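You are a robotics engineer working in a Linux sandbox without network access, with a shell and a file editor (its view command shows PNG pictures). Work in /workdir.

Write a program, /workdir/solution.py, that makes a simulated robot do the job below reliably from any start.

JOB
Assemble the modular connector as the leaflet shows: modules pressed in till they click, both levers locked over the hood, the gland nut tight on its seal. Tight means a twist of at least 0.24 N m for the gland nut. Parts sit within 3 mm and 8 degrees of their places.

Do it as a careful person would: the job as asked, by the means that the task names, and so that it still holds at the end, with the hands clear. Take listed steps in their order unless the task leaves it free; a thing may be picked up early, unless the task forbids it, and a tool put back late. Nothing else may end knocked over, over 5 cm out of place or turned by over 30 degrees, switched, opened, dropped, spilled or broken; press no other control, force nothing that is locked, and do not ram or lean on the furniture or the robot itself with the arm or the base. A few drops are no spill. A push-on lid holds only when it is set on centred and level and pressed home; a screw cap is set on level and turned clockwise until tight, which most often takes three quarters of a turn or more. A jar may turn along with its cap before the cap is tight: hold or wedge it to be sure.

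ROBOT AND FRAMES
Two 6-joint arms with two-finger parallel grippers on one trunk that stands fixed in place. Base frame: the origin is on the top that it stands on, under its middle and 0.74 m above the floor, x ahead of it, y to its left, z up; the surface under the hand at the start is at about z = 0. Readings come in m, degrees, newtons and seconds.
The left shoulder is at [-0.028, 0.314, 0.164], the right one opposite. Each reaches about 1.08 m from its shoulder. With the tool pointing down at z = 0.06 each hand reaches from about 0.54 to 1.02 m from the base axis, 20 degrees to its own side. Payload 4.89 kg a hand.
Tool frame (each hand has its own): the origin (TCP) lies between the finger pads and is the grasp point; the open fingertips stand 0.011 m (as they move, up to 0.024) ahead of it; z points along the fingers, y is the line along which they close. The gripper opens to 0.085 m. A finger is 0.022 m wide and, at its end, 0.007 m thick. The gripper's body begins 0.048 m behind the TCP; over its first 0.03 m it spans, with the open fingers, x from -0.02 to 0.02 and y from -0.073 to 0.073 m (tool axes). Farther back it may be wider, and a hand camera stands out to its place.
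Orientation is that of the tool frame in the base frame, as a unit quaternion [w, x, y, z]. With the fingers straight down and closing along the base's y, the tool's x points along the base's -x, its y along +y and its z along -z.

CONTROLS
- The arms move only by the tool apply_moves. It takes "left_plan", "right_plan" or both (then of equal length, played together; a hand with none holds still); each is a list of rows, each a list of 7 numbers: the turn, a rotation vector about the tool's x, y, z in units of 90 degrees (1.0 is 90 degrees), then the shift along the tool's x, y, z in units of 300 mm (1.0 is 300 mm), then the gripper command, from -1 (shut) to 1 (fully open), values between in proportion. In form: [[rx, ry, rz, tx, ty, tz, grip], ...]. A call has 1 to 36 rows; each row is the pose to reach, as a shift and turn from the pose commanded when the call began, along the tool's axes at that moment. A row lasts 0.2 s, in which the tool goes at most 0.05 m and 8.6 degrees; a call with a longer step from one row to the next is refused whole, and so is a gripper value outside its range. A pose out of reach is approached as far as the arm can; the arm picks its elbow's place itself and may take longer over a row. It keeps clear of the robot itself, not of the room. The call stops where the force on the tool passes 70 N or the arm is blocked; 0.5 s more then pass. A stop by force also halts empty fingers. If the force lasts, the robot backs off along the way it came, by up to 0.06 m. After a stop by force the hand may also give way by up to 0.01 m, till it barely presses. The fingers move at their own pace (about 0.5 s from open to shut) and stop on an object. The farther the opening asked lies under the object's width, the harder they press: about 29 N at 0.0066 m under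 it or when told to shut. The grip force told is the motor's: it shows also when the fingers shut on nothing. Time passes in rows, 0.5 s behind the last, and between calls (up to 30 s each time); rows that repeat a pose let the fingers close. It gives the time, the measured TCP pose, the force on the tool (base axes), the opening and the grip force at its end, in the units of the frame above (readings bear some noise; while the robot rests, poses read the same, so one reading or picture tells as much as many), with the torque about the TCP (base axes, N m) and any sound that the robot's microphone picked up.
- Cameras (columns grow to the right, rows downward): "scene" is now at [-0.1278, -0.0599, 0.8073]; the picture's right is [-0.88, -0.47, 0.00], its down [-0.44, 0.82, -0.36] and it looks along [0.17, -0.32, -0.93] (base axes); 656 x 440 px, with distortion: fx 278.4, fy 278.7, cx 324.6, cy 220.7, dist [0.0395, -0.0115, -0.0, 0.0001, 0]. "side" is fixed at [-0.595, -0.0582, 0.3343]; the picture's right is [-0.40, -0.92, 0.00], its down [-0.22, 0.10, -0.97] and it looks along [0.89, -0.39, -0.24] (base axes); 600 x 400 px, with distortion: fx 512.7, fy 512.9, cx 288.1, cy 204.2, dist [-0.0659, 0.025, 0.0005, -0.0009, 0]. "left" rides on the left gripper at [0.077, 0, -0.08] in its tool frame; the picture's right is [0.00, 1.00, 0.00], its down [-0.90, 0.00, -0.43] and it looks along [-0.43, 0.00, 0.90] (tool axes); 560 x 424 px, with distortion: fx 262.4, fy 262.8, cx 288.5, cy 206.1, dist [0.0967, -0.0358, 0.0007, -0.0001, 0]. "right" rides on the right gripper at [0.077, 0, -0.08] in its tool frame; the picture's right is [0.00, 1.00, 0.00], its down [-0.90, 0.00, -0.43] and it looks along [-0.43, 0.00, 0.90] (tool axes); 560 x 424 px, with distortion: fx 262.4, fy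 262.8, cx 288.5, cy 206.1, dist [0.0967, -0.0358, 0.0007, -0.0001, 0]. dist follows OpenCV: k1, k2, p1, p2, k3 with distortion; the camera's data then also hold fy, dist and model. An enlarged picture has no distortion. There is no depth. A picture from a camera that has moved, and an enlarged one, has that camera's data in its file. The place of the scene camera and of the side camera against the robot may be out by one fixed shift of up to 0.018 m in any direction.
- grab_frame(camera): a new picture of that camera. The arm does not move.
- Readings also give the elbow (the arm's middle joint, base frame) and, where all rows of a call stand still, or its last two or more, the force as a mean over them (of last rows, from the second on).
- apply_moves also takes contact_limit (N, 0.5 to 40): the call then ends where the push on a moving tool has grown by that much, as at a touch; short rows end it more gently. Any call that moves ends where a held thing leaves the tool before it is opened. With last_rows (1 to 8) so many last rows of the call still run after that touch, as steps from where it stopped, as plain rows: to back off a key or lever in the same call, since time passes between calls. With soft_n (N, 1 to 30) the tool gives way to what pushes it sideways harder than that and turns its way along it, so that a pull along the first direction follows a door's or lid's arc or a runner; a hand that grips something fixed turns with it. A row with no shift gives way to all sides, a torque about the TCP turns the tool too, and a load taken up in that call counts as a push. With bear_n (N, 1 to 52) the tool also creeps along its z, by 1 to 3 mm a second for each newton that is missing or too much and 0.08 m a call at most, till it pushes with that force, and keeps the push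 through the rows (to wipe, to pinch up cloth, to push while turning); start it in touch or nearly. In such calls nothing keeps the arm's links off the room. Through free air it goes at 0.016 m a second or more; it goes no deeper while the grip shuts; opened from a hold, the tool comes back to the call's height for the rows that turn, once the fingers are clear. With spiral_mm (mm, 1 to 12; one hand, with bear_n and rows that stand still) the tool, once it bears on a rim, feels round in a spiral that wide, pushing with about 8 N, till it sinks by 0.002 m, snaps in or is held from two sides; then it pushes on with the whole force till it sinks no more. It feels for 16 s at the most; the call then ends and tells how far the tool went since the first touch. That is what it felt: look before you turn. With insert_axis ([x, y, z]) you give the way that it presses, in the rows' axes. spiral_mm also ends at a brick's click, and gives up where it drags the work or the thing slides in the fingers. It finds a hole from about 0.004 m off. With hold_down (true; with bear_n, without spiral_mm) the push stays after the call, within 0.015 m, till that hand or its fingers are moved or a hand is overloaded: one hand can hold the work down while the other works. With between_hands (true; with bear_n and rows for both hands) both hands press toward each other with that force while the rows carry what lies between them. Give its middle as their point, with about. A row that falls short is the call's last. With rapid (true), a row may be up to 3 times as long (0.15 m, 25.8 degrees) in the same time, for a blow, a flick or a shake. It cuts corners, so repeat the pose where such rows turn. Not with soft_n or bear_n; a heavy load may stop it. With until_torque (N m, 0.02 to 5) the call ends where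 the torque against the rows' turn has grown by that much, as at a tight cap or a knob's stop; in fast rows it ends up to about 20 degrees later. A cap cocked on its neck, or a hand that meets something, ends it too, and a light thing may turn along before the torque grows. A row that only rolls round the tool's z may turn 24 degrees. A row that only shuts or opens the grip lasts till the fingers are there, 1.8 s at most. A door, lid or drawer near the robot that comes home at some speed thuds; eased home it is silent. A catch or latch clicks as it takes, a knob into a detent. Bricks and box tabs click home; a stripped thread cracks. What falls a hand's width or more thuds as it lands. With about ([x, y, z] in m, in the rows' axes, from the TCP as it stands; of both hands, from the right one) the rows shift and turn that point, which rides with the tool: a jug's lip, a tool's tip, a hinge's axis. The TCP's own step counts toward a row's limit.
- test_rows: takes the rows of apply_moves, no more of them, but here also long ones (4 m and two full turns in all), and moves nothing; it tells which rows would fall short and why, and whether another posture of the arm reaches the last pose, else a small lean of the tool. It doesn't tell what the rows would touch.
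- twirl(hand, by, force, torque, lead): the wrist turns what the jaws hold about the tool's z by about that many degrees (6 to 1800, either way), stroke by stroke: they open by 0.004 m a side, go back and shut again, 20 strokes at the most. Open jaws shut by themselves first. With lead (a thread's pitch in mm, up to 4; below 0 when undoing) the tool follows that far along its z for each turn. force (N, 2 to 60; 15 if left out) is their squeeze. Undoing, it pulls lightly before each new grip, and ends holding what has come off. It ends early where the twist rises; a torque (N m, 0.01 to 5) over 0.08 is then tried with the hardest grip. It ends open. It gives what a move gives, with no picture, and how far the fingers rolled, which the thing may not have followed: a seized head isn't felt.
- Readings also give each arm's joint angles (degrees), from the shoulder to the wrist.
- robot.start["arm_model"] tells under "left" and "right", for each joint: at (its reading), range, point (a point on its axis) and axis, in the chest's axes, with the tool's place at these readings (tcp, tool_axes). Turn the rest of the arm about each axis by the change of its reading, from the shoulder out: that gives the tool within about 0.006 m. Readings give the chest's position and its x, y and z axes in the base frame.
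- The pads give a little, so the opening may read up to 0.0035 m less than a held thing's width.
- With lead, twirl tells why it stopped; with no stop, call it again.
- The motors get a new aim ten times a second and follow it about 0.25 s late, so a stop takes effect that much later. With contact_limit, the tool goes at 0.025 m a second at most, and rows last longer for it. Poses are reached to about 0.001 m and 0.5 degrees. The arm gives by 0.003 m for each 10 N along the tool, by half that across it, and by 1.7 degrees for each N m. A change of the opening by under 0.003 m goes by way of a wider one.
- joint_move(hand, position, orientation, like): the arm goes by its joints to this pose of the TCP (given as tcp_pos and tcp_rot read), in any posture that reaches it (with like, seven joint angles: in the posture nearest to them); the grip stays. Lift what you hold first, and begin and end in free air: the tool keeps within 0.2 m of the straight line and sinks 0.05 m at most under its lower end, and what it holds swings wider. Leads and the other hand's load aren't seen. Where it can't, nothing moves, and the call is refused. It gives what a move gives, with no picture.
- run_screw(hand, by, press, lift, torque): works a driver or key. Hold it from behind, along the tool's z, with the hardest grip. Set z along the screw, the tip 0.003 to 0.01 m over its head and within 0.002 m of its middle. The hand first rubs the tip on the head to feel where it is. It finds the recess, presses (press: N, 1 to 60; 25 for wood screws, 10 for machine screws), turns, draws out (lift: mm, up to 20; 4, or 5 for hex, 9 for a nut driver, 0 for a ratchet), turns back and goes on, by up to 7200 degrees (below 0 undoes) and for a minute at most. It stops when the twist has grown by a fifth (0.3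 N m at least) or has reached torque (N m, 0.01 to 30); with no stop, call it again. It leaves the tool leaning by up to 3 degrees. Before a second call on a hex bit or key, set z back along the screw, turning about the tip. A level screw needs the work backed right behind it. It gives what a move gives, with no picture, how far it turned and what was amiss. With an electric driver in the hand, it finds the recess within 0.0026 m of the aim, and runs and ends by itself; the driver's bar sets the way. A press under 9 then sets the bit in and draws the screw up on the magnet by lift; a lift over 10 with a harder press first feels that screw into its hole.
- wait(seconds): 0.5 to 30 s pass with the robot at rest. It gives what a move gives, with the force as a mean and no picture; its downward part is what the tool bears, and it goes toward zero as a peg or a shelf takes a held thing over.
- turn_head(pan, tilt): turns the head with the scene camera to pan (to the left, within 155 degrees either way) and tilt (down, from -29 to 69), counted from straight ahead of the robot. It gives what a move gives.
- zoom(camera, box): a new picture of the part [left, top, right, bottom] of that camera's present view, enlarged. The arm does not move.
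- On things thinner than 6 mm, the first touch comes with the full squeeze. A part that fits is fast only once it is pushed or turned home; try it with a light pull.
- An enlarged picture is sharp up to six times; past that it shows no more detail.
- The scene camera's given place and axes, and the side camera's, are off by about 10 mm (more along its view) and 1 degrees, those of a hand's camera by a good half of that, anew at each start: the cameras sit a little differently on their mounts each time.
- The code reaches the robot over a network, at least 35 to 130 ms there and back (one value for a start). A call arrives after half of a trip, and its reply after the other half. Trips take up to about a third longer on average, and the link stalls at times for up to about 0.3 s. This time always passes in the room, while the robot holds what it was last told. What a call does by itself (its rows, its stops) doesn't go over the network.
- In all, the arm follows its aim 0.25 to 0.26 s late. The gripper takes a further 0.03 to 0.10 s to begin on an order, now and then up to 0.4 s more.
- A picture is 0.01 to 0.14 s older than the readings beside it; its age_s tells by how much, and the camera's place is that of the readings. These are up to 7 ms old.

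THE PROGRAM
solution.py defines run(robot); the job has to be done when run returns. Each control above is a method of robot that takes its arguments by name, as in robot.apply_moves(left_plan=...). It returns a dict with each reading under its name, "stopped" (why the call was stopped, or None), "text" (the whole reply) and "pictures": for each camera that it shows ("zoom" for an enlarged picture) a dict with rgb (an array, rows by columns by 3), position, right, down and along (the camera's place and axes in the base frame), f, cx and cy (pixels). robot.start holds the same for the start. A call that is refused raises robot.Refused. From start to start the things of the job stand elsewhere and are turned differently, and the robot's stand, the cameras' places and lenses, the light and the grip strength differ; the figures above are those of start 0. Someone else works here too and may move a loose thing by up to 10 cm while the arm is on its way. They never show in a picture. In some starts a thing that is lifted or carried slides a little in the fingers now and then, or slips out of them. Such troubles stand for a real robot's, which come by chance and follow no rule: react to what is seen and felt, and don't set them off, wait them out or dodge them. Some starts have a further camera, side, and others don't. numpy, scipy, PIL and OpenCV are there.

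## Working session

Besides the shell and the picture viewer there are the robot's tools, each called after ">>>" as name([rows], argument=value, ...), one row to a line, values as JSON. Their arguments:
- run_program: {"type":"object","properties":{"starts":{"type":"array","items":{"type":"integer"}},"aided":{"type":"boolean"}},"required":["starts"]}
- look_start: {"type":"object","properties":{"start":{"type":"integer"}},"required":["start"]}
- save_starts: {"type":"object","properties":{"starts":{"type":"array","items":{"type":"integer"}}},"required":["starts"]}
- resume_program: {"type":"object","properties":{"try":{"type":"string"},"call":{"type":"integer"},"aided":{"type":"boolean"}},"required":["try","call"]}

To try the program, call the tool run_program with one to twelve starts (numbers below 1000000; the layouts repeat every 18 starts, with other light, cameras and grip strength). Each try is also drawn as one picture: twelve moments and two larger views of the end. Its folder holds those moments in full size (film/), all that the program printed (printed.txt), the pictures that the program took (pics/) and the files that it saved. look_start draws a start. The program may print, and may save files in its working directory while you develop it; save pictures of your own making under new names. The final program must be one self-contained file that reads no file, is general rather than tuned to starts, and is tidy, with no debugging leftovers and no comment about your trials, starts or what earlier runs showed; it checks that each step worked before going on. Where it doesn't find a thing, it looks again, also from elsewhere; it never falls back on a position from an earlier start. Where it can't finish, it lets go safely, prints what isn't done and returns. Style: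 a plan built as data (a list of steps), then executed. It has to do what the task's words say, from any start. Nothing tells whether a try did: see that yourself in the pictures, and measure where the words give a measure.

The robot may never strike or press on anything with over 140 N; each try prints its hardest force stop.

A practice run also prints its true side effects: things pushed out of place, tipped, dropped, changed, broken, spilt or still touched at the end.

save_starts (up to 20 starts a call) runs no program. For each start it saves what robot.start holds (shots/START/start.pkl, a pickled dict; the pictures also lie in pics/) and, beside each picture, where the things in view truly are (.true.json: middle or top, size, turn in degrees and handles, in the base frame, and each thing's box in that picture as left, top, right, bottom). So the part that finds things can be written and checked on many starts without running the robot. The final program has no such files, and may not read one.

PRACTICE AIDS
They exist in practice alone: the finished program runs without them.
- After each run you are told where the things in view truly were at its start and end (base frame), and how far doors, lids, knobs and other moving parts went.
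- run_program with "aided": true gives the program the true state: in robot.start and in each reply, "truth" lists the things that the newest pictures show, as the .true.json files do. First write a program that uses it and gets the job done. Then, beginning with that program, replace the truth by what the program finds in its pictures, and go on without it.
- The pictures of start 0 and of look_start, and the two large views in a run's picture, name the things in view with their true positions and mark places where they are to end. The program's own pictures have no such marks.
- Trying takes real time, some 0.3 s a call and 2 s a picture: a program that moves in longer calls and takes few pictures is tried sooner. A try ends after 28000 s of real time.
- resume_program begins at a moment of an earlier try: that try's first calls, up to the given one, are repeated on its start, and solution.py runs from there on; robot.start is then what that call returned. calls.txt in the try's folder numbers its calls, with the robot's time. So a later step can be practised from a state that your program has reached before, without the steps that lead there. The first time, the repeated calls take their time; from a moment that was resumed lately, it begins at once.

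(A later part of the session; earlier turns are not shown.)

```bash
cd /workdir && wc -l src/*.py dev/*.py && cat build.sh && cat src/00_head.py src/10_space.py src/20_things.py
```

```text
    89 src/00_head.py
   179 src/10_space.py
   159 src/20_things.py
   253 src/30_arm.py
   251 src/40_vision.py
    91 src/50_looking.py
   199 src/55_finding.py
   186 src/60_handling.py
   201 src/70_steps.py
    94 src/90_run.py
    70 dev/basic.py
    21 dev/collect.py
    30 dev/dev.py
    18 dev/e1.py
    32 dev/e2.py
    24 dev/e3.py
    26 dev/e4.py
    35 dev/e5.py
    18 dev/e5b.py
    25 dev/e6.py
    30 dev/full.py
    69 dev/meas.py
    46 dev/t1.py
  2146 total
cd /workdir; cat src/*.py dev/dev.py dev/${1:-full}.py > solution.py; python3 -m py_compile solution.py
"""Assemble the modular connector: four modules, hood, two levers, gland seal, gland nut.

Lengths are in metres unless a table says mm, angles in degrees, poses are 4x4 matrices.
"""
import itertools
from dataclasses import dataclass, field

import cv2
import numpy as np
from scipy import ndimage
from scipy.optimize import least_squares
from scipy.sparse.csgraph import dijkstra
from scipy.spatial import ConvexHull
from scipy.spatial.transform import Rotation

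MM = 0.001
X, Y, Z = np.eye(3)


class Setback(Exception):
    """A step did not work out; it may be tried again."""


# ---------------------------------------------------------------- poses

def shift(x=0.0, y=0.0, z=0.0):
    offset = np.stack(np.broadcast_arrays(x, y, z), -1)
    pose = np.tile(np.eye(4), offset.shape[:-1] + (1, 1))
    pose[..., :3, 3] = offset
    return pose


def turn(axis, degrees=1.0):
    vector = np.radians(np.asarray(degrees, float)[..., None] * axis)
    pose = np.tile(np.eye(4), vector.shape[:-1] + (1, 1))
    pose[..., :3, :3] = Rotation.from_rotvec(vector.reshape(-1, 3)).as_matrix().reshape(vector.shape + (3,))
    return pose


def nudge(step):
    """The pose of a small step: three shifts in mm and a rotation vector in degrees."""
    step = np.asarray(step, float)
    pose = turn(step[..., 3:])
    pose[..., :3, 3] = step[..., :3] * MM
    return pose


def inv(pose):
    return np.linalg.inv(pose)


def carry(pose, points):
    """Points of a frame, expressed in the frame that its pose is given in."""
    return points @ np.swapaxes(pose[..., :3, :3], -1, -2) + pose[..., None, :3, 3]


def norm(vectors):
    return np.linalg.norm(vectors, axis=-1)


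def unit(vectors):
    return vectors / np.maximum(norm(vectors), 1e-12)[..., None]


def rotvec(pose):
    return np.degrees(Rotation.from_matrix(pose[..., :3, :3]).as_rotvec())


def gap(a, b):
    """Distance and angle between two poses."""
    step = inv(a) @ b
    return norm(step[..., :3, 3]), norm(rotvec(step))


def blend(a, b, share):
    """Poses on the straight way from a to b."""
    step = inv(a) @ b
    return a @ nudge(np.multiply.outer(share, np.r_[step[:3, 3] / MM, rotvec(step)]))


def tilt_of(pose):
    return np.degrees(np.arccos(np.clip(pose[..., 2, 2], -1, 1)))


def yaw_of(pose):
    return np.degrees(np.arctan2(pose[..., 1, 0], pose[..., 0, 0]))


DOWN = turn(Y, 180)


# ---------------------------------------------------------------- solids and the robot's shape

AMPLE = 0.05
BEVELS = unit(np.array([d for d in itertools.product((-1, 0, 1), repeat=3) if any(d)]))


@dataclass
class Solid:
    """A convex body: its corners, and planes around it as outward normal and offset."""
    corners: np.ndarray
    planes: np.ndarray

    def at(self, pose, pad=0.0):
        """The solid at a pose, grown sideways by the pad."""
        planes = self.planes @ inv(pose)
        planes[:, 3] -= pad * norm(planes[:, :2])
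        return Solid(carry(pose, self.corners), planes)

    def distance(self, points):
        return (self.planes[:, :3] @ points.T + self.planes[:, 3:]).max(0)

    def hides(self, points, eye):
        """Whether the solid stands between each point and the eye."""
        over = points @ self.planes[:, :3].T + self.planes[:, 3] + 0.3 * MM
        rate = (eye - points) @ self.planes[:, :3].T + 1e-12
        cross = -over / rate
        return np.where(rate < 0, cross, 0).max(-1).clip(0) < np.where(rate > 0, cross, 1).min(-1).clip(None, 1)


def solid(*outlines):
    corners = np.vstack(outlines)
    normals = np.unique(np.vstack([ConvexHull(corners).equations[:, :3], BEVELS]).round(5), axis=0)
    return Solid(corners, np.c_[normals, -(corners @ normals.T).max(0)])


def slab(x0, x1, y0, y1, *heights):
    """The corners of a rectangle at each height, given in mm."""
    return np.array([(x, y, z) for z in heights for x, y in ((x0, y0), (x1, y0), (x1, y1), (x0, y1))]) * MM


def ring(radius, *heights, sides=24):
    """The corners of a regular polygon at each height, given in mm."""
    angles = (np.arange(sides) + 0.5) * 2 * np.pi / sides
    return np.array([(radius * np.cos(a), radius * np.sin(a), z) for z in heights for a in angles]) * MM


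def beads(start, end, radius, count):
    """Spheres in a row, given in mm: one line of x, y, z, radius for each."""
    return np.c_[np.linspace(start, end, count), np.full(count, radius)] * MM


def clearance(solids, centres, radii=0.0):
    """The least distance from a set of spheres to any of the solids, up to AMPLE."""
    points = centres.reshape(-1, 3)
    x, y, z = points.T.copy()
    sizes = np.broadcast_to(radii, centres.shape[:-1]).ravel()
    distances = sizes + AMPLE
    for body in solids:
        low, high = body.corners.min(0), body.corners.max(0)
        outside = np.max([low[0] - x, x - high[0], low[1] - y, y - high[1], low[2] - z, z - high[2]], 0)
        near = np.flatnonzero(outside < distances + 0.01)
        distances[near] = np.minimum(distances[near], body.distance(points[near]))
    return (distances - sizes).reshape(centres.shape[:-1]).min(-1)


def joined(groups):
    """Several groups of spheres, each as centres and radii, as one."""
    return np.concatenate([c for c, _ in groups], -2), np.concatenate([r for _, r in groups])


def spacing(centres, radii, other_centres, other_radii):
    """The least distance between two sets of spheres."""
    def lifted(points, order):
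        columns = [(points ** 2).sum(-1, keepdims=True), np.ones_like(points[..., :1])][::order]
        return np.concatenate([points * (1 if order > 0 else -2), *columns], -1, dtype=np.float32)

    distances = np.sqrt(abs(lifted(centres, 1) @ np.swapaxes(lifted(other_centres, -1), -1, -2)))
    distances -= np.add.outer(radii, other_radii, dtype=np.float32)
    return distances.min((-1, -2))


MAST = [solid(ring(48, 0, 85)),
        solid(slab(-112, 79, -27, 27, 80, 116)),
        solid(ring(19, 100), ring(19, 850) - 0.153 * X),
        solid(ring(100, 780, 950) - 0.15 * X)]

UPPER_ARM, FOREARM, WRIST_OFFSET, WRIST_LINK, TOOL_LENGTH = 0.425, 0.392, 0.134, 0.1, 0.242
LINK_SPHERES = [
    np.vstack([beads([0, 0, -150], [0, 0, -120], 76, 2), beads([0, 0, -80], [0, 0, 20], 64, 4),
               beads([0, 45, 0], [0, 160, 0], 63, 4)]),
    np.vstack([beads([0, 138, 50], [0, 138, 375], 60, 2), beads([0, 138, 100], [0, 138, 325], 48, 6),
               beads([0, 160, 425], [0, 10, 425], 63, 5)]),
    np.vstack([beads([0, 7, 55], [0, 7, 55], 50, 1), beads([0, 7, 105], [0, 7, 350], 42, 7)]),
    np.vstack([beads([0, -150, 0], [0, 20, 0], 44, 6), beads([-22, 0, 0], [60, 0, 0], 44, 3)]),
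    np.vstack([beads([0, 0, -262], [0, 0, -112], 43, 6), beads([0, 0, -100], [0, 0, -100], 40, 1),
               beads([80, -12, -90], [80, 12, -90], 22, 2), beads([55, 0, -108], [55, 0, -108], 12, 1),
               beads([-45, 0, -108], [-45, 0, -82], 20, 2)]),
]


def fingertip(width):
    """How far the fingertips stand ahead of the TCP at an opening."""
    return np.sqrt(0.0572 ** 2 - (width / 2 - 0.006) ** 2) - 0.0332


def finger_spheres(width):
    """Both fingers with their linkage, in the tool's frame."""
    finger = np.vstack(
        [beads([-10, y, -1], [10, y, -1], 1, 3) for y in (1, 6.5)]
        + [beads([-7.5, 4, z], [7.5, 4, z], 4.5, 2) for z in (-10, -19)]
        + [beads([-7, y, z], [7, y, z], 8, 2) for y, z in ((7, -29), (14, -39), (24, -50))]
        + [beads([-12, 7, -47], [12, 7, -47], 8, 2)])
    finger += [0, width / 2, fingertip(width), 0]
    knuckles = beads([-12, 20, -70], [12, 20, -70], 10, 2), beads([0, 56, -74], [0, 56, -74], 16, 1)
    finger = np.vstack([finger, *knuckles])
    return np.vstack([finger, finger * [1, -1, 1, 1]])


class Chain:
    """Kinematics of one arm, elbow up.

    A stance is the swing of the shoulder, the reach and the height of the wrist, and the
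    pitch, roll and spin of the tool. A straight line between stances is a smooth move.
    """

    def __init__(self, model, chest):
        self.base = np.add(chest, model["point"][0])
        self.side = np.sign(model["axis"][0][2])
        self.mirror = np.diag([1, self.side, 1, 1])
        self.root = shift(*self.base) @ self.mirror

    def stance(self, pose):
        wrist = inv(self.root) @ pose @ self.mirror @ shift(z=-TOOL_LENGTH)
        x, y, height = np.moveaxis(wrist[..., :3, 3], -1, 0)
        reach = np.sqrt(np.maximum(x ** 2 + y ** 2 - WRIST_OFFSET ** 2, 0))
        swing = (np.degrees(np.arctan2(y, x) - np.arctan2(WRIST_OFFSET, reach)) + 180) % 360 - 180
        wrist = turn(Z, -swing) @ wrist
        pitch = np.degrees(np.arctan2(-wrist[..., 0, 2], -wrist[..., 2, 2]))
        roll = np.degrees(np.arcsin(np.clip(wrist[..., 1, 2], -1, 1)))
        spin = yaw_of(DOWN @ turn(X, -roll) @ turn(Y, -pitch) @ wrist)
        return np.stack([swing, reach, height, pitch, roll, spin], -1)

    @staticmethod
    def bends(stance):
        """The angles of the shoulder and the elbow."""
        pitch = np.radians(stance[..., 3])
        out, up = stance[..., 1] - WRIST_LINK * np.cos(pitch), stance[..., 2] + WRIST_LINK * np.sin(pitch)
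        cosine = (out ** 2 + up ** 2 - UPPER_ARM ** 2 - FOREARM ** 2) / (2 * UPPER_ARM * FOREARM)
        elbow = np.arccos(np.clip(cosine, -1, 1))
        shoulder = np.arctan2(out, up) - np.arctan2(FOREARM * np.sin(elbow), UPPER_ARM + FOREARM * np.cos(elbow))
        return np.degrees(shoulder), np.degrees(elbow)

    def within_range(self, stance):
        """Inside the joints' limits and away from singular postures."""
        swing, reach, _, pitch, roll, spin = np.moveaxis(stance, -1, 0)
        shoulder, elbow = self.bends(stance)
        return ((abs(swing) < 166) & (reach > 0.1) & (abs(shoulder) < 88) & (elbow > 18) & (elbow < 158)
                & (abs(pitch) < 95) & (abs(roll) < 66) & (abs(spin) < 171))

    def frames(self, stance):
        """Poses of the shoulder, upper arm, forearm, wrist and tool."""
        swing, _, _, pitch, roll, spin = np.moveaxis(stance, -1, 0)
        lift, elbow = self.bends(stance)
        shoulder = self.root @ turn(Z, swing)
        upper = shoulder @ turn(Y, lift)
        fore = upper @ shift(z=UPPER_ARM) @ turn(Y, elbow)
        wrist = fore @ shift(0, WRIST_OFFSET, FOREARM) @ turn(Y, pitch - lift - elbow)
        tool = wrist @ shift(x=WRIST_LINK) @ turn(X, roll) @ DOWN @ turn(Z, spin) @ shift(z=TOOL_LENGTH)
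        return shoulder, upper, fore, wrist, tool @ self.mirror

    def pose(self, stance):
        return self.frames(stance)[-1]

    def links(self, stance):
        """Centres and radii of the spheres of each link."""
        return [(carry(frame, spheres[:, :3]), spheres[:, 3])
                for frame, spheres in zip(self.frames(stance), LINK_SPHERES)]


# ---------------------------------------------------------------- the things of the job

@dataclass
class Grip:
    """Two opposite faces to pinch: the turn that brings y across them, their distance and height."""
    yaw: float
    width: float
    height: float
    depth: float

    def hold(self, lean=0.0, depth=None):
        """The tool's pose in the part's frame, with the fingertips that deep past the pinch point."""
        depth = self.depth if depth is None else depth
        return (shift(z=self.height) @ turn(Z, self.yaw) @ turn(Y, lean) @ DOWN
                @ shift(z=depth - fingertip(self.width)))


class Edges:
    """Points along the edges of convex solids and flat marks, each with the two faces that meet there."""

    def __init__(self, solids, marks, interval, bevel=0.0):
        lines = []
        for corners in solids:
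            hull = ConvexHull(corners)
            for face, (triangle, neighbours) in enumerate(zip(hull.simplices, hull.neighbors)):
                lines += [(*corners[np.delete(triangle, k)], *hull.equations[[face, other], :3])
                          for k, other in enumerate(neighbours)
                          if other > face and hull.equations[face, :3] @ hull.equations[other, :3] < 0.999]
        for mark in marks:
            normal = unit(np.cross(mark[1] - mark[0], mark[2] - mark[1]))
            lines += [(a, b, normal, normal) for a, b in zip(mark, np.roll(mark, -1, 0))]
        samples = []
        for a, b, left, right in lines:
            count = max(1, round(norm(b - a) / interval))
            samples += [(a + (b - a) * (k + 0.7) / (count + 0.4), unit(b - a), left, right) for k in range(count)]
        points, self.along, self.left, self.right = np.swapaxes(samples, 0, 1)
        cosine = (self.left * self.right).sum(1)
        self.marked, self.sharp = cosine > 0.9999, cosine < 0.7
        self.bevel = np.where(self.marked, 0, bevel)[:, None]
        self.points = points - self.bevel * (self.left + self.right) / (1 + cosine[:, None]).clip(0.5)

    def seen_from(self, eye):
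        """The points, the way outward from each, and which are on the outline or on a crease in sight."""
        sight = eye - self.points
        left, right = (sight * self.left).sum(-1) > 0, (sight * self.right).sum(-1) > 0
        outward, middle = unit(np.cross(sight, self.along)), unit(self.left + self.right)
        outward *= np.sign((outward * middle).sum(-1, keepdims=True))
        points = self.points + self.bevel * np.where((left != right)[..., None], outward, middle)
        return points, outward, left != right, left & right & (self.sharp | self.marked)


@dataclass
class Shape:
    """A thing as it stands upright, with the origin under its middle."""
    solids: list
    marks: list = field(default_factory=list)     # flat outlines that show on it
    clutter: list = field(default_factory=list)   # room taken by details that are not modelled
    twins: np.ndarray = field(default_factory=lambda: shift()[None])   # turns that leave it the same
    rests: tuple = (shift(),)                     # the ways in which it can lie
    grips: tuple = ()                             # the first one serves to fit it
    core: np.ndarray = None                       # points that show its colour; all through it if not given
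    label: np.ndarray = ()                        # points on its yellow label
    bevel: float = 0.0

    def __post_init__(self):
        self.corners = np.vstack([body.corners for body in self.solids + self.clutter])
        self.centre = (self.corners.min(0) + self.corners.max(0)) / 2
        self.radius = norm(self.corners - self.centre).max()
        self.step = float(np.clip(self.radius / 12, 0.003, 0.024))
        outlines = [body.corners for body in self.solids]
        self.edges = Edges(outlines, self.marks, self.radius / 14, self.bevel)
        self.hull_edges = Edges([np.vstack(outlines)], [], self.radius / 3)
        if self.core is None:
            shares = np.random.default_rng(0).dirichlet(np.full(len(outlines[0]), 1.5 / len(outlines[0])), 30)
            self.core = 0.9 * shares @ outlines[0] + 0.1 * outlines[0].mean(0)

    def laid(self, pose):
        """The pose moved up or down so that the thing touches the table."""
        return shift(z=-carry(pose, self.corners)[..., 2].min(-1)) @ pose


HALF_TURNS = turn(Z, [0, 180])
TUMBLES = shift(), turn(Y, 90), turn(X, 90), turn(Y, 180)

HOUSING = Shape(
    solids=[solid(slab(-94.6, 94.6, -59.5, 59.5, 0, 9.2))],
    marks=[slab(-73, -27.3, -52.6, -37.3, 10.2), slab(-47, 47, -21.5, 21.5, 39.6)],
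    clutter=[solid(slab(-77, 77, -29, 29, 10, 30)), solid(slab(-42, 42, -17.5, 17.5, 10, 47))]
    + [solid(slab(25, 72, 25, 29, 30), slab(48, 60, 25, 29, 54)).at(shift(y=y) @ half)
       for half, y in zip(HALF_TURNS[[0, 0, 1, 1]], (0, -0.054, 0, 0.054))],
    label=slab(-66, -34, -48, -42, 10))
PAGE = shift(0, -0.0965, 0.001) @ turn(X, 60.5)
LEAFLET = Shape(
    solids=[solid(slab(-210, 210, 0, 304, -1, 0)).at(PAGE), solid(slab(-210, 210, -94, 96.5, 0, 2))],
    marks=[carry(PAGE, slab(82, 192, 11, 81, 0))],
    clutter=[solid(slab(-209, 209, -93, 96, 2), slab(-209, 209, 52, 54, 260))],
    core=carry(PAGE, np.array([(x, y, 0) for x in range(-190, 191, 38) for y in (20, 70, 120)]) * MM))
BOARD = Shape(
    solids=[solid(slab(-88, 88, -34, 34, 0, 8))],
    clutter=[solid(slab(-80, 80, -14, 14, 8, 18))],
    twins=HALF_TURNS)
MODULE = Shape(
    solids=[solid(slab(-7.3, 7.3, -15, 15, 0, 42))],
    twins=HALF_TURNS, rests=TUMBLES[:3], bevel=0.001,
    grips=(Grip(0, 0.030, 0.027, -0.002), Grip(90, 0.0146, 0.027, -0.002)))
END_FOR_END = shift(z=0.042) @ DOWN
HOOD = Shape(
    solids=[solid(slab(-47, 47, -21.5, 21.5, 0, 36), slab(-33, 33, -19.5, 19.5, 56)),
            solid(ring(17.3, 56, 60, sides=6)), solid(ring(12.3, 60, 74))],
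    marks=[ring(9, 74)],
    clutter=[solid(slab(x - 3, x + 3, -27.5, 27.5, 7, 13)) for x in (-29, 29)],
    twins=HALF_TURNS, rests=(shift(), turn(X, 97)),
    grips=(Grip(0, 0.043, 0.030, 0.008), Grip(90, 0.0246, 0.067, 0.005)))
SEAL = Shape(
    solids=[solid(ring(8, 0, 21))],
    marks=[ring(4.9, 21), ring(4.9, 0)[::-1]],
    twins=np.concatenate([end @ turn(Z, np.arange(0, 360, 15)) for end in (shift(), shift(z=0.021) @ DOWN)]),
    rests=TUMBLES[:2],
    grips=(Grip(0, 0.016, 0.014, 0.002),))
NUT = Shape(
    solids=[solid(ring(17.3, 0, 14, sides=6)), solid(ring(14.6, 14, 22.6))],
    marks=[ring(6.4, 22.6), ring(12.5, 0)[::-1]],
    core=np.vstack([ring(9, 22.6, sides=8), ring(12.5, 22.6, sides=12)]),
    twins=turn(Z, np.arange(0, 360, 60)), rests=(shift(), turn(Y, 90), turn(Y, 180)),
    grips=(Grip(90, 0.030, 0.009, 0.005),))


@dataclass(eq=False)
class Thing:
    name: str
    shape: Shape
    colour: str
    seats: np.ndarray = None    # its possible poses in the housing's frame
    aside: float = 0.0          # how far off its middle it is held, to spare its neighbour
    pose: np.ndarray = None
    doubt: float = 0.0          # how far the pose may be out
    fitted: np.ndarray = None   # its pose in the housing's frame, once it is in

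    @property
    def centre(self):
        return carry(self.pose, self.shape.centre[None])[0]

    def solids(self):
        return [body.at(self.pose, self.doubt) for body in self.shape.solids + self.shape.clutter]


def things_of_the_job():
    """The slots a to d run from the labelled end of the housing, as the leaflet shows."""
    slots = {"grey": -0.027, "orange": -0.009, "green": 0.009, "blue": 0.027}
    modules = [Thing(colour + " module", MODULE, colour, shift(x, 0, 0.024)[None], aside=0.004)
               for colour, x in slots.items()]
    all_round = turn(Z, np.arange(0, 360, 30))
    things = [Thing("leaflet", LEAFLET, "grey"), Thing("housing", HOUSING, "grey"), Thing("board", BOARD, "grey"),
              Thing("hood", HOOD, "grey", shift(z=0.040)[None]), *modules[::-1],
              Thing("seal", SEAL, "red", shift(z=0.101) @ all_round),
              Thing("nut", NUT, "grey", shift(z=0.107) @ all_round)]
    return {thing.name: thing for thing in things}
```

```bash
cd /workdir && cat src/30_arm.py
```

```text
# ---------------------------------------------------------------- moving an arm

OPEN = 0.085
CRUISE = 0.085      # on its way, nothing of the hand or its load comes lower than this
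LEEWAY = 0.012      # spare room kept on the way
GIVE = np.array([0.15, 0.15, 0.3]) * MM     # how far the arm yields to each newton
PARKED = np.array([-160, 0.40, 0.42, 0, 0, 0])
EFFORT = np.array([0.008, 1, 1, 0.005, 0.005, 0.003])     # weighs the parts of a stance against each other


def way_in(goal):
    """Poses from a hover down to the goal: half along the tool at first, straight down at last."""
    slant = Z - goal[..., :3, 2]
    slant = slant / np.maximum(slant[..., 2:], 0.5)
    rise = np.multiply.outer(np.clip(CRUISE + 0.05 - goal[..., 2, 3], 0.05, CRUISE), [1, 0.7, 0.4, 0.2, 0])
    offset = (rise - rise[..., 3:4]).clip(0)[..., None] * slant[..., None, :]
    return shift(offset[..., 0], offset[..., 1], rise) @ goal[..., None, :, :]


def eased(rows):
    """Shares of a move that takes so many rows at full speed, starting and ending gently."""
    steps = np.array([0.3, 0.65] * int(rows > 2) + [1] * int(np.ceil(rows) - 1) + [0.65, 0.3, 0.08, 0.01])
    return np.cumsum(steps) / steps.sum()


class Arm:
    def __init__(self, cell, name):
        self.cell, self.name = cell, name
        self.chain = Chain(cell.readings["arm_model"][name], cell.readings["chest position"])
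        self.camera = Camera(name, cell.readings["pictures"][name])
        self.aim, self.aim_variance = self.pose, 4.0
        self.opening = min(self.width, OPEN)
        self.load, self.hold = None, None     # the part in the fingers, and the tool's pose in its frame
        self.hover = None                     # where the last journey ended

    def reading(self, what):
        return self.cell.readings[f"{self.name}_{what}"]

    @property
    def pose(self):
        w, x, y, z = self.reading("tcp_rot")
        pose = shift(*self.reading("tcp_pos"))
        pose[:3, :3] = Rotation.from_quat([x, y, z, w]).as_matrix()
        return pose

    @property
    def stance(self):
        return self.chain.stance(self.pose)

    @property
    def width(self):
        return self.reading("grip_width")

    @property
    def force(self):
        return np.array(self.reading("contact_force"))

    @property
    def other(self):
        return next(arm for arm in self.cell.arms if arm is not self)

    # -- free space

    def room(self, stances, width, ignore=(), travelling=False):
        """The spare room around the arm in each stance; below zero the stance is ruled out."""
        stances = np.asarray(stances, float)
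        valid = self.chain.within_range(stances)
        spare = np.full(valid.shape, -1.0)
        if not valid.any():
            return spare
        hand = finger_spheres(width)
        if travelling and self.load:
            corners = carry(inv(self.hold), self.load.shape.corners[:16])
            hand = np.vstack([hand, np.c_[corners, np.full(len(corners), 0.002)]])
        links = self.chain.links(stances[valid]) + [(carry(self.chain.pose(stances[valid]), hand[:, :3]), hand[:, 3])]
        centres, radii = joined(links)
        moving = len(LINK_SPHERES[0])
        other = joined(self.other.chain.links(self.other.stance if travelling else PARKED))
        lowest = (centres[..., 2] - radii * 1.2)[..., moving:].min(-1)
        margins = [clearance(MAST, centres[:, moving:], radii[moving:]) - 0.007,
                   clearance(self.cell.solids(ignore), centres[:, 6:], radii[6:] + (radii[6:] * 0.2).clip(0, 0.004)),
                   spacing(centres, radii, *other) - 0.014,
                   spacing(*joined(links[3:]), *joined(links[:2])) - 0.014,
                   spacing(links[4][0][:, 4:], links[4][1][4:], *links[2]) - 0.014,
                   lowest - CRUISE + 0.02 if travelling else np.where(lowest > 0.0015, 1, -1)]
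        spare[valid] = np.min(margins, 0)
        return spare

    def room_for(self, goals, width, ignore=()):
        """The spare room on the way in to each goal."""
        spare = self.room(self.chain.stance(goals), width, ignore)
        hopeful = spare > 0
        if hopeful.any():
            spare[hopeful] = self.room_along(way_in(goals[hopeful]), width, ignore)
        return spare

    def room_along(self, poses, width, ignore=()):
        stances = self.chain.stance(poses)
        smooth = abs(np.diff(stances, axis=-2)).max((-1, -2)) < 45
        return np.where(smooth, self.room(stances, width, ignore).min(-1), -1)

    def effort(self, goals):
        return 0.2 * norm((self.chain.stance(goals) - self.stance) * EFFORT)

    def route(self, goal):
        """Stances that lead through free space to a goal stance, or None."""
        ends = np.array([self.stance, goal])
        slack = self.room(ends, self.width, travelling=True).clip(None, LEEWAY) - 0.002
        places = self.chain.pose(ends)[:, :3, 3]

        def passable(a, b):
            stances = np.linspace(a, b, int(self.rows_between(a, b) * 3) + 2)
            away = norm(self.chain.pose(stances)[:, None, :3, 3] - places)
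            wanted = (np.where(away < 0.03, slack, slack.clip(-0.02)) + 0.08 * away).min(-1).clip(None, LEEWAY)
            return (self.room(stances, self.width, travelling=True) >= wanted).all()

        if passable(*ends):
            return ends
        trees = [[ends[0]]], [[ends[1]]]
        for stance in self.stopovers(ends):
            reached = []
            for tree in trees:
                nearest = sorted(tree, key=lambda branch: norm((branch[-1] - stance) * EFFORT))[:2]
                branch = next((branch for branch in nearest if passable(branch[-1], stance)), None)
                if branch:
                    tree.append(branch + [stance])
                    reached.append(branch)
            if len(reached) == 2:
                way, rest = [ends[0]], reached[0][1:] + [stance] + reached[1][::-1]
                while rest:
                    far = next(k for k in reversed(range(len(rest))) if k == 0 or passable(way[-1], rest[k]))
                    way, rest = way + [rest[far]], rest[far + 1:]
                return np.array(way)
        return None

    def stopovers(self, ends):
        """Free stances to try between two others: above them at first, then ever farther afield."""
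        dice, count = np.random.default_rng(0), 200
        above = [np.minimum(ends * [1, 1, 1, lean, lean, 1] + [0, 0, lift, 0, 0, 0], [180, reach, 0.5, 90, 90, 180])
                 for lift, lean, reach in ((0.05, 1, 0.8), (0.05, 0, 0.4), (0.25, 0, 0.65))]
        shares = dice.uniform(-0.5, 1.5, (count, 1)).clip(0, 1)
        scatter = dice.normal(0, [25, 0.2, 0.2, 20, 20, 60], (count, 6)) * np.linspace(0.3, 1, count)[:, None]
        scatter[:, 2] = abs(scatter[:, 2])
        stances = np.vstack([*above, ends[0] + shares * (ends[1] - ends[0]) + scatter])
        return stances[self.room(stances, self.width, travelling=True) > LEEWAY][:70]

    def rows_between(self, a, b):
        poses = self.chain.pose(np.linspace(a, b, 21))
        distance, angle = gap(poses[:-1], poses[1:])
        return 20 * max(distance.max() / 0.045, angle.max() / 8.2)

    def poses_to(self, goal):
        """One pose for each row of the way to a goal pose, or None."""
        stances = self.route(self.chain.stance(goal))
        if stances is None:
            return None
        stances[0] = self.chain.stance(self.aim)
        return self.chain.pose(np.vstack([a + np.outer(eased(self.rows_between(a, b)), b - a)
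                                          for a, b in zip(stances, stances[1:])]))

    def can_follow(self, poses, width):
        """Whether there is a way to the first pose, and the robot agrees to it and to the rest."""
        way = self.poses_to(poses[0])
        if way is None:
            return False
        way = way[np.linspace(0, len(way) - 1, min(len(way), 36 - len(poses))).astype(int)]
        rows = self.rows(np.concatenate([way, poses]), width)
        for last, row in zip(rows, rows[1:]):
            longer = row[:3] - 4 * unit(row[:3])
            if norm(longer - last[:3]) < norm(row[:3] - last[:3]):
                row[:3] = longer
        return "fall short" not in self.cell.robot.test_rows(**{self.name + "_plan": rows.tolist()})["text"]

    # -- moves

    def rows(self, poses, opening):
        steps = inv(self.aim) @ poses
        return np.c_[rotvec(steps) / 90, steps[:, :3, 3] / 0.3, np.full(len(steps), 2 * opening / OPEN - 1)]

    def play(self, poses, **options):
        """Go through the poses, one a row. Returns why the move was stopped, if it was."""
        poses = np.asarray(poses)
        while len(poses):
            count = min([36, *np.flatnonzero(gap(self.aim, poses)[1] > 165)])
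            batch, poses = poses[:count], poses[count:]
            rows = self.rows(batch, self.opening).tolist()
            stopped = self.cell.call("apply_moves", **{self.name + "_plan": rows}, **options)["stopped"]
            distance, angle = gap(batch[-1], self.pose)
            strayed = distance > 0.012 or angle > 4
            self.track(batch[-1], restart=bool(stopped) or strayed or "bear_n" in options)
            self.check_grip()
            if stopped and not options:
                raise Setback(f"the {self.name} arm was stopped: {stopped}")
            if stopped:
                return stopped
            if strayed and "bear_n" not in options:
                raise Setback(f"the {self.name} arm fell short")
        return None

    def track(self, goal, restart):
        """Rows count from the commanded pose, which is not reported; it is filtered from the readings."""
        moved = gap(self.aim, goal)[0]
        if restart:
            self.aim, self.aim_variance = shift(*-self.force * GIVE) @ self.pose, 4.0
        elif norm(self.force) < 4 and (moved > 1e-5 or self.aim_variance > 1):
            variance = self.aim_variance + (3 * moved) ** 2
            gain = variance / (variance + 0.25)
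            self.aim, self.aim_variance = blend(goal, self.pose, gain), variance * (1 - gain)
        else:
            self.aim = goal

    def check_grip(self):
        if self.load and self.width < min(grip.width for grip in self.load.shape.grips) - 0.008:
            lost, self.load = self.load, None
            raise Setback(f"the {lost.name} slipped out of the fingers")

    def glide(self, *goals, pace=0.03, **options):
        """Go in straight lines through the goals."""
        poses = []
        for a, b in zip((self.aim, *goals), goals):
            distance, angle = gap(a, b)
            poses += list(blend(a, b, eased(max(distance / pace, angle / 8))))
        return self.play(poses, **options)

    def travel(self, goal):
        poses = self.poses_to(goal)
        if poses is None:
            raise Setback(f"the {self.name} arm has no free way")
        self.hover = None
        self.play(poses)
        self.hover = goal

    def set_opening(self, opening):
        if abs(opening - self.opening) > 0.001:
            self.opening = opening
            self.play([self.aim] * 2)

    def bear(self, force, rows, **options):
        return self.play([self.aim] * rows, bear_n=force, **options)

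    def release(self, margin=0.012):
        self.load = None
        self.set_opening(min(self.width + margin, OPEN))

    def rise(self):
        if self.hover is not None and (climb := (self.hover - self.aim)[:3, 3])[2] > 0.005:
            self.glide(shift(z=min(climb[2], 0.02)) @ self.aim, shift(*climb) @ self.aim)

    def park(self):
        if norm((self.stance - PARKED) * EFFORT) > 0.02:
            self.travel(self.chain.pose(PARKED))
```

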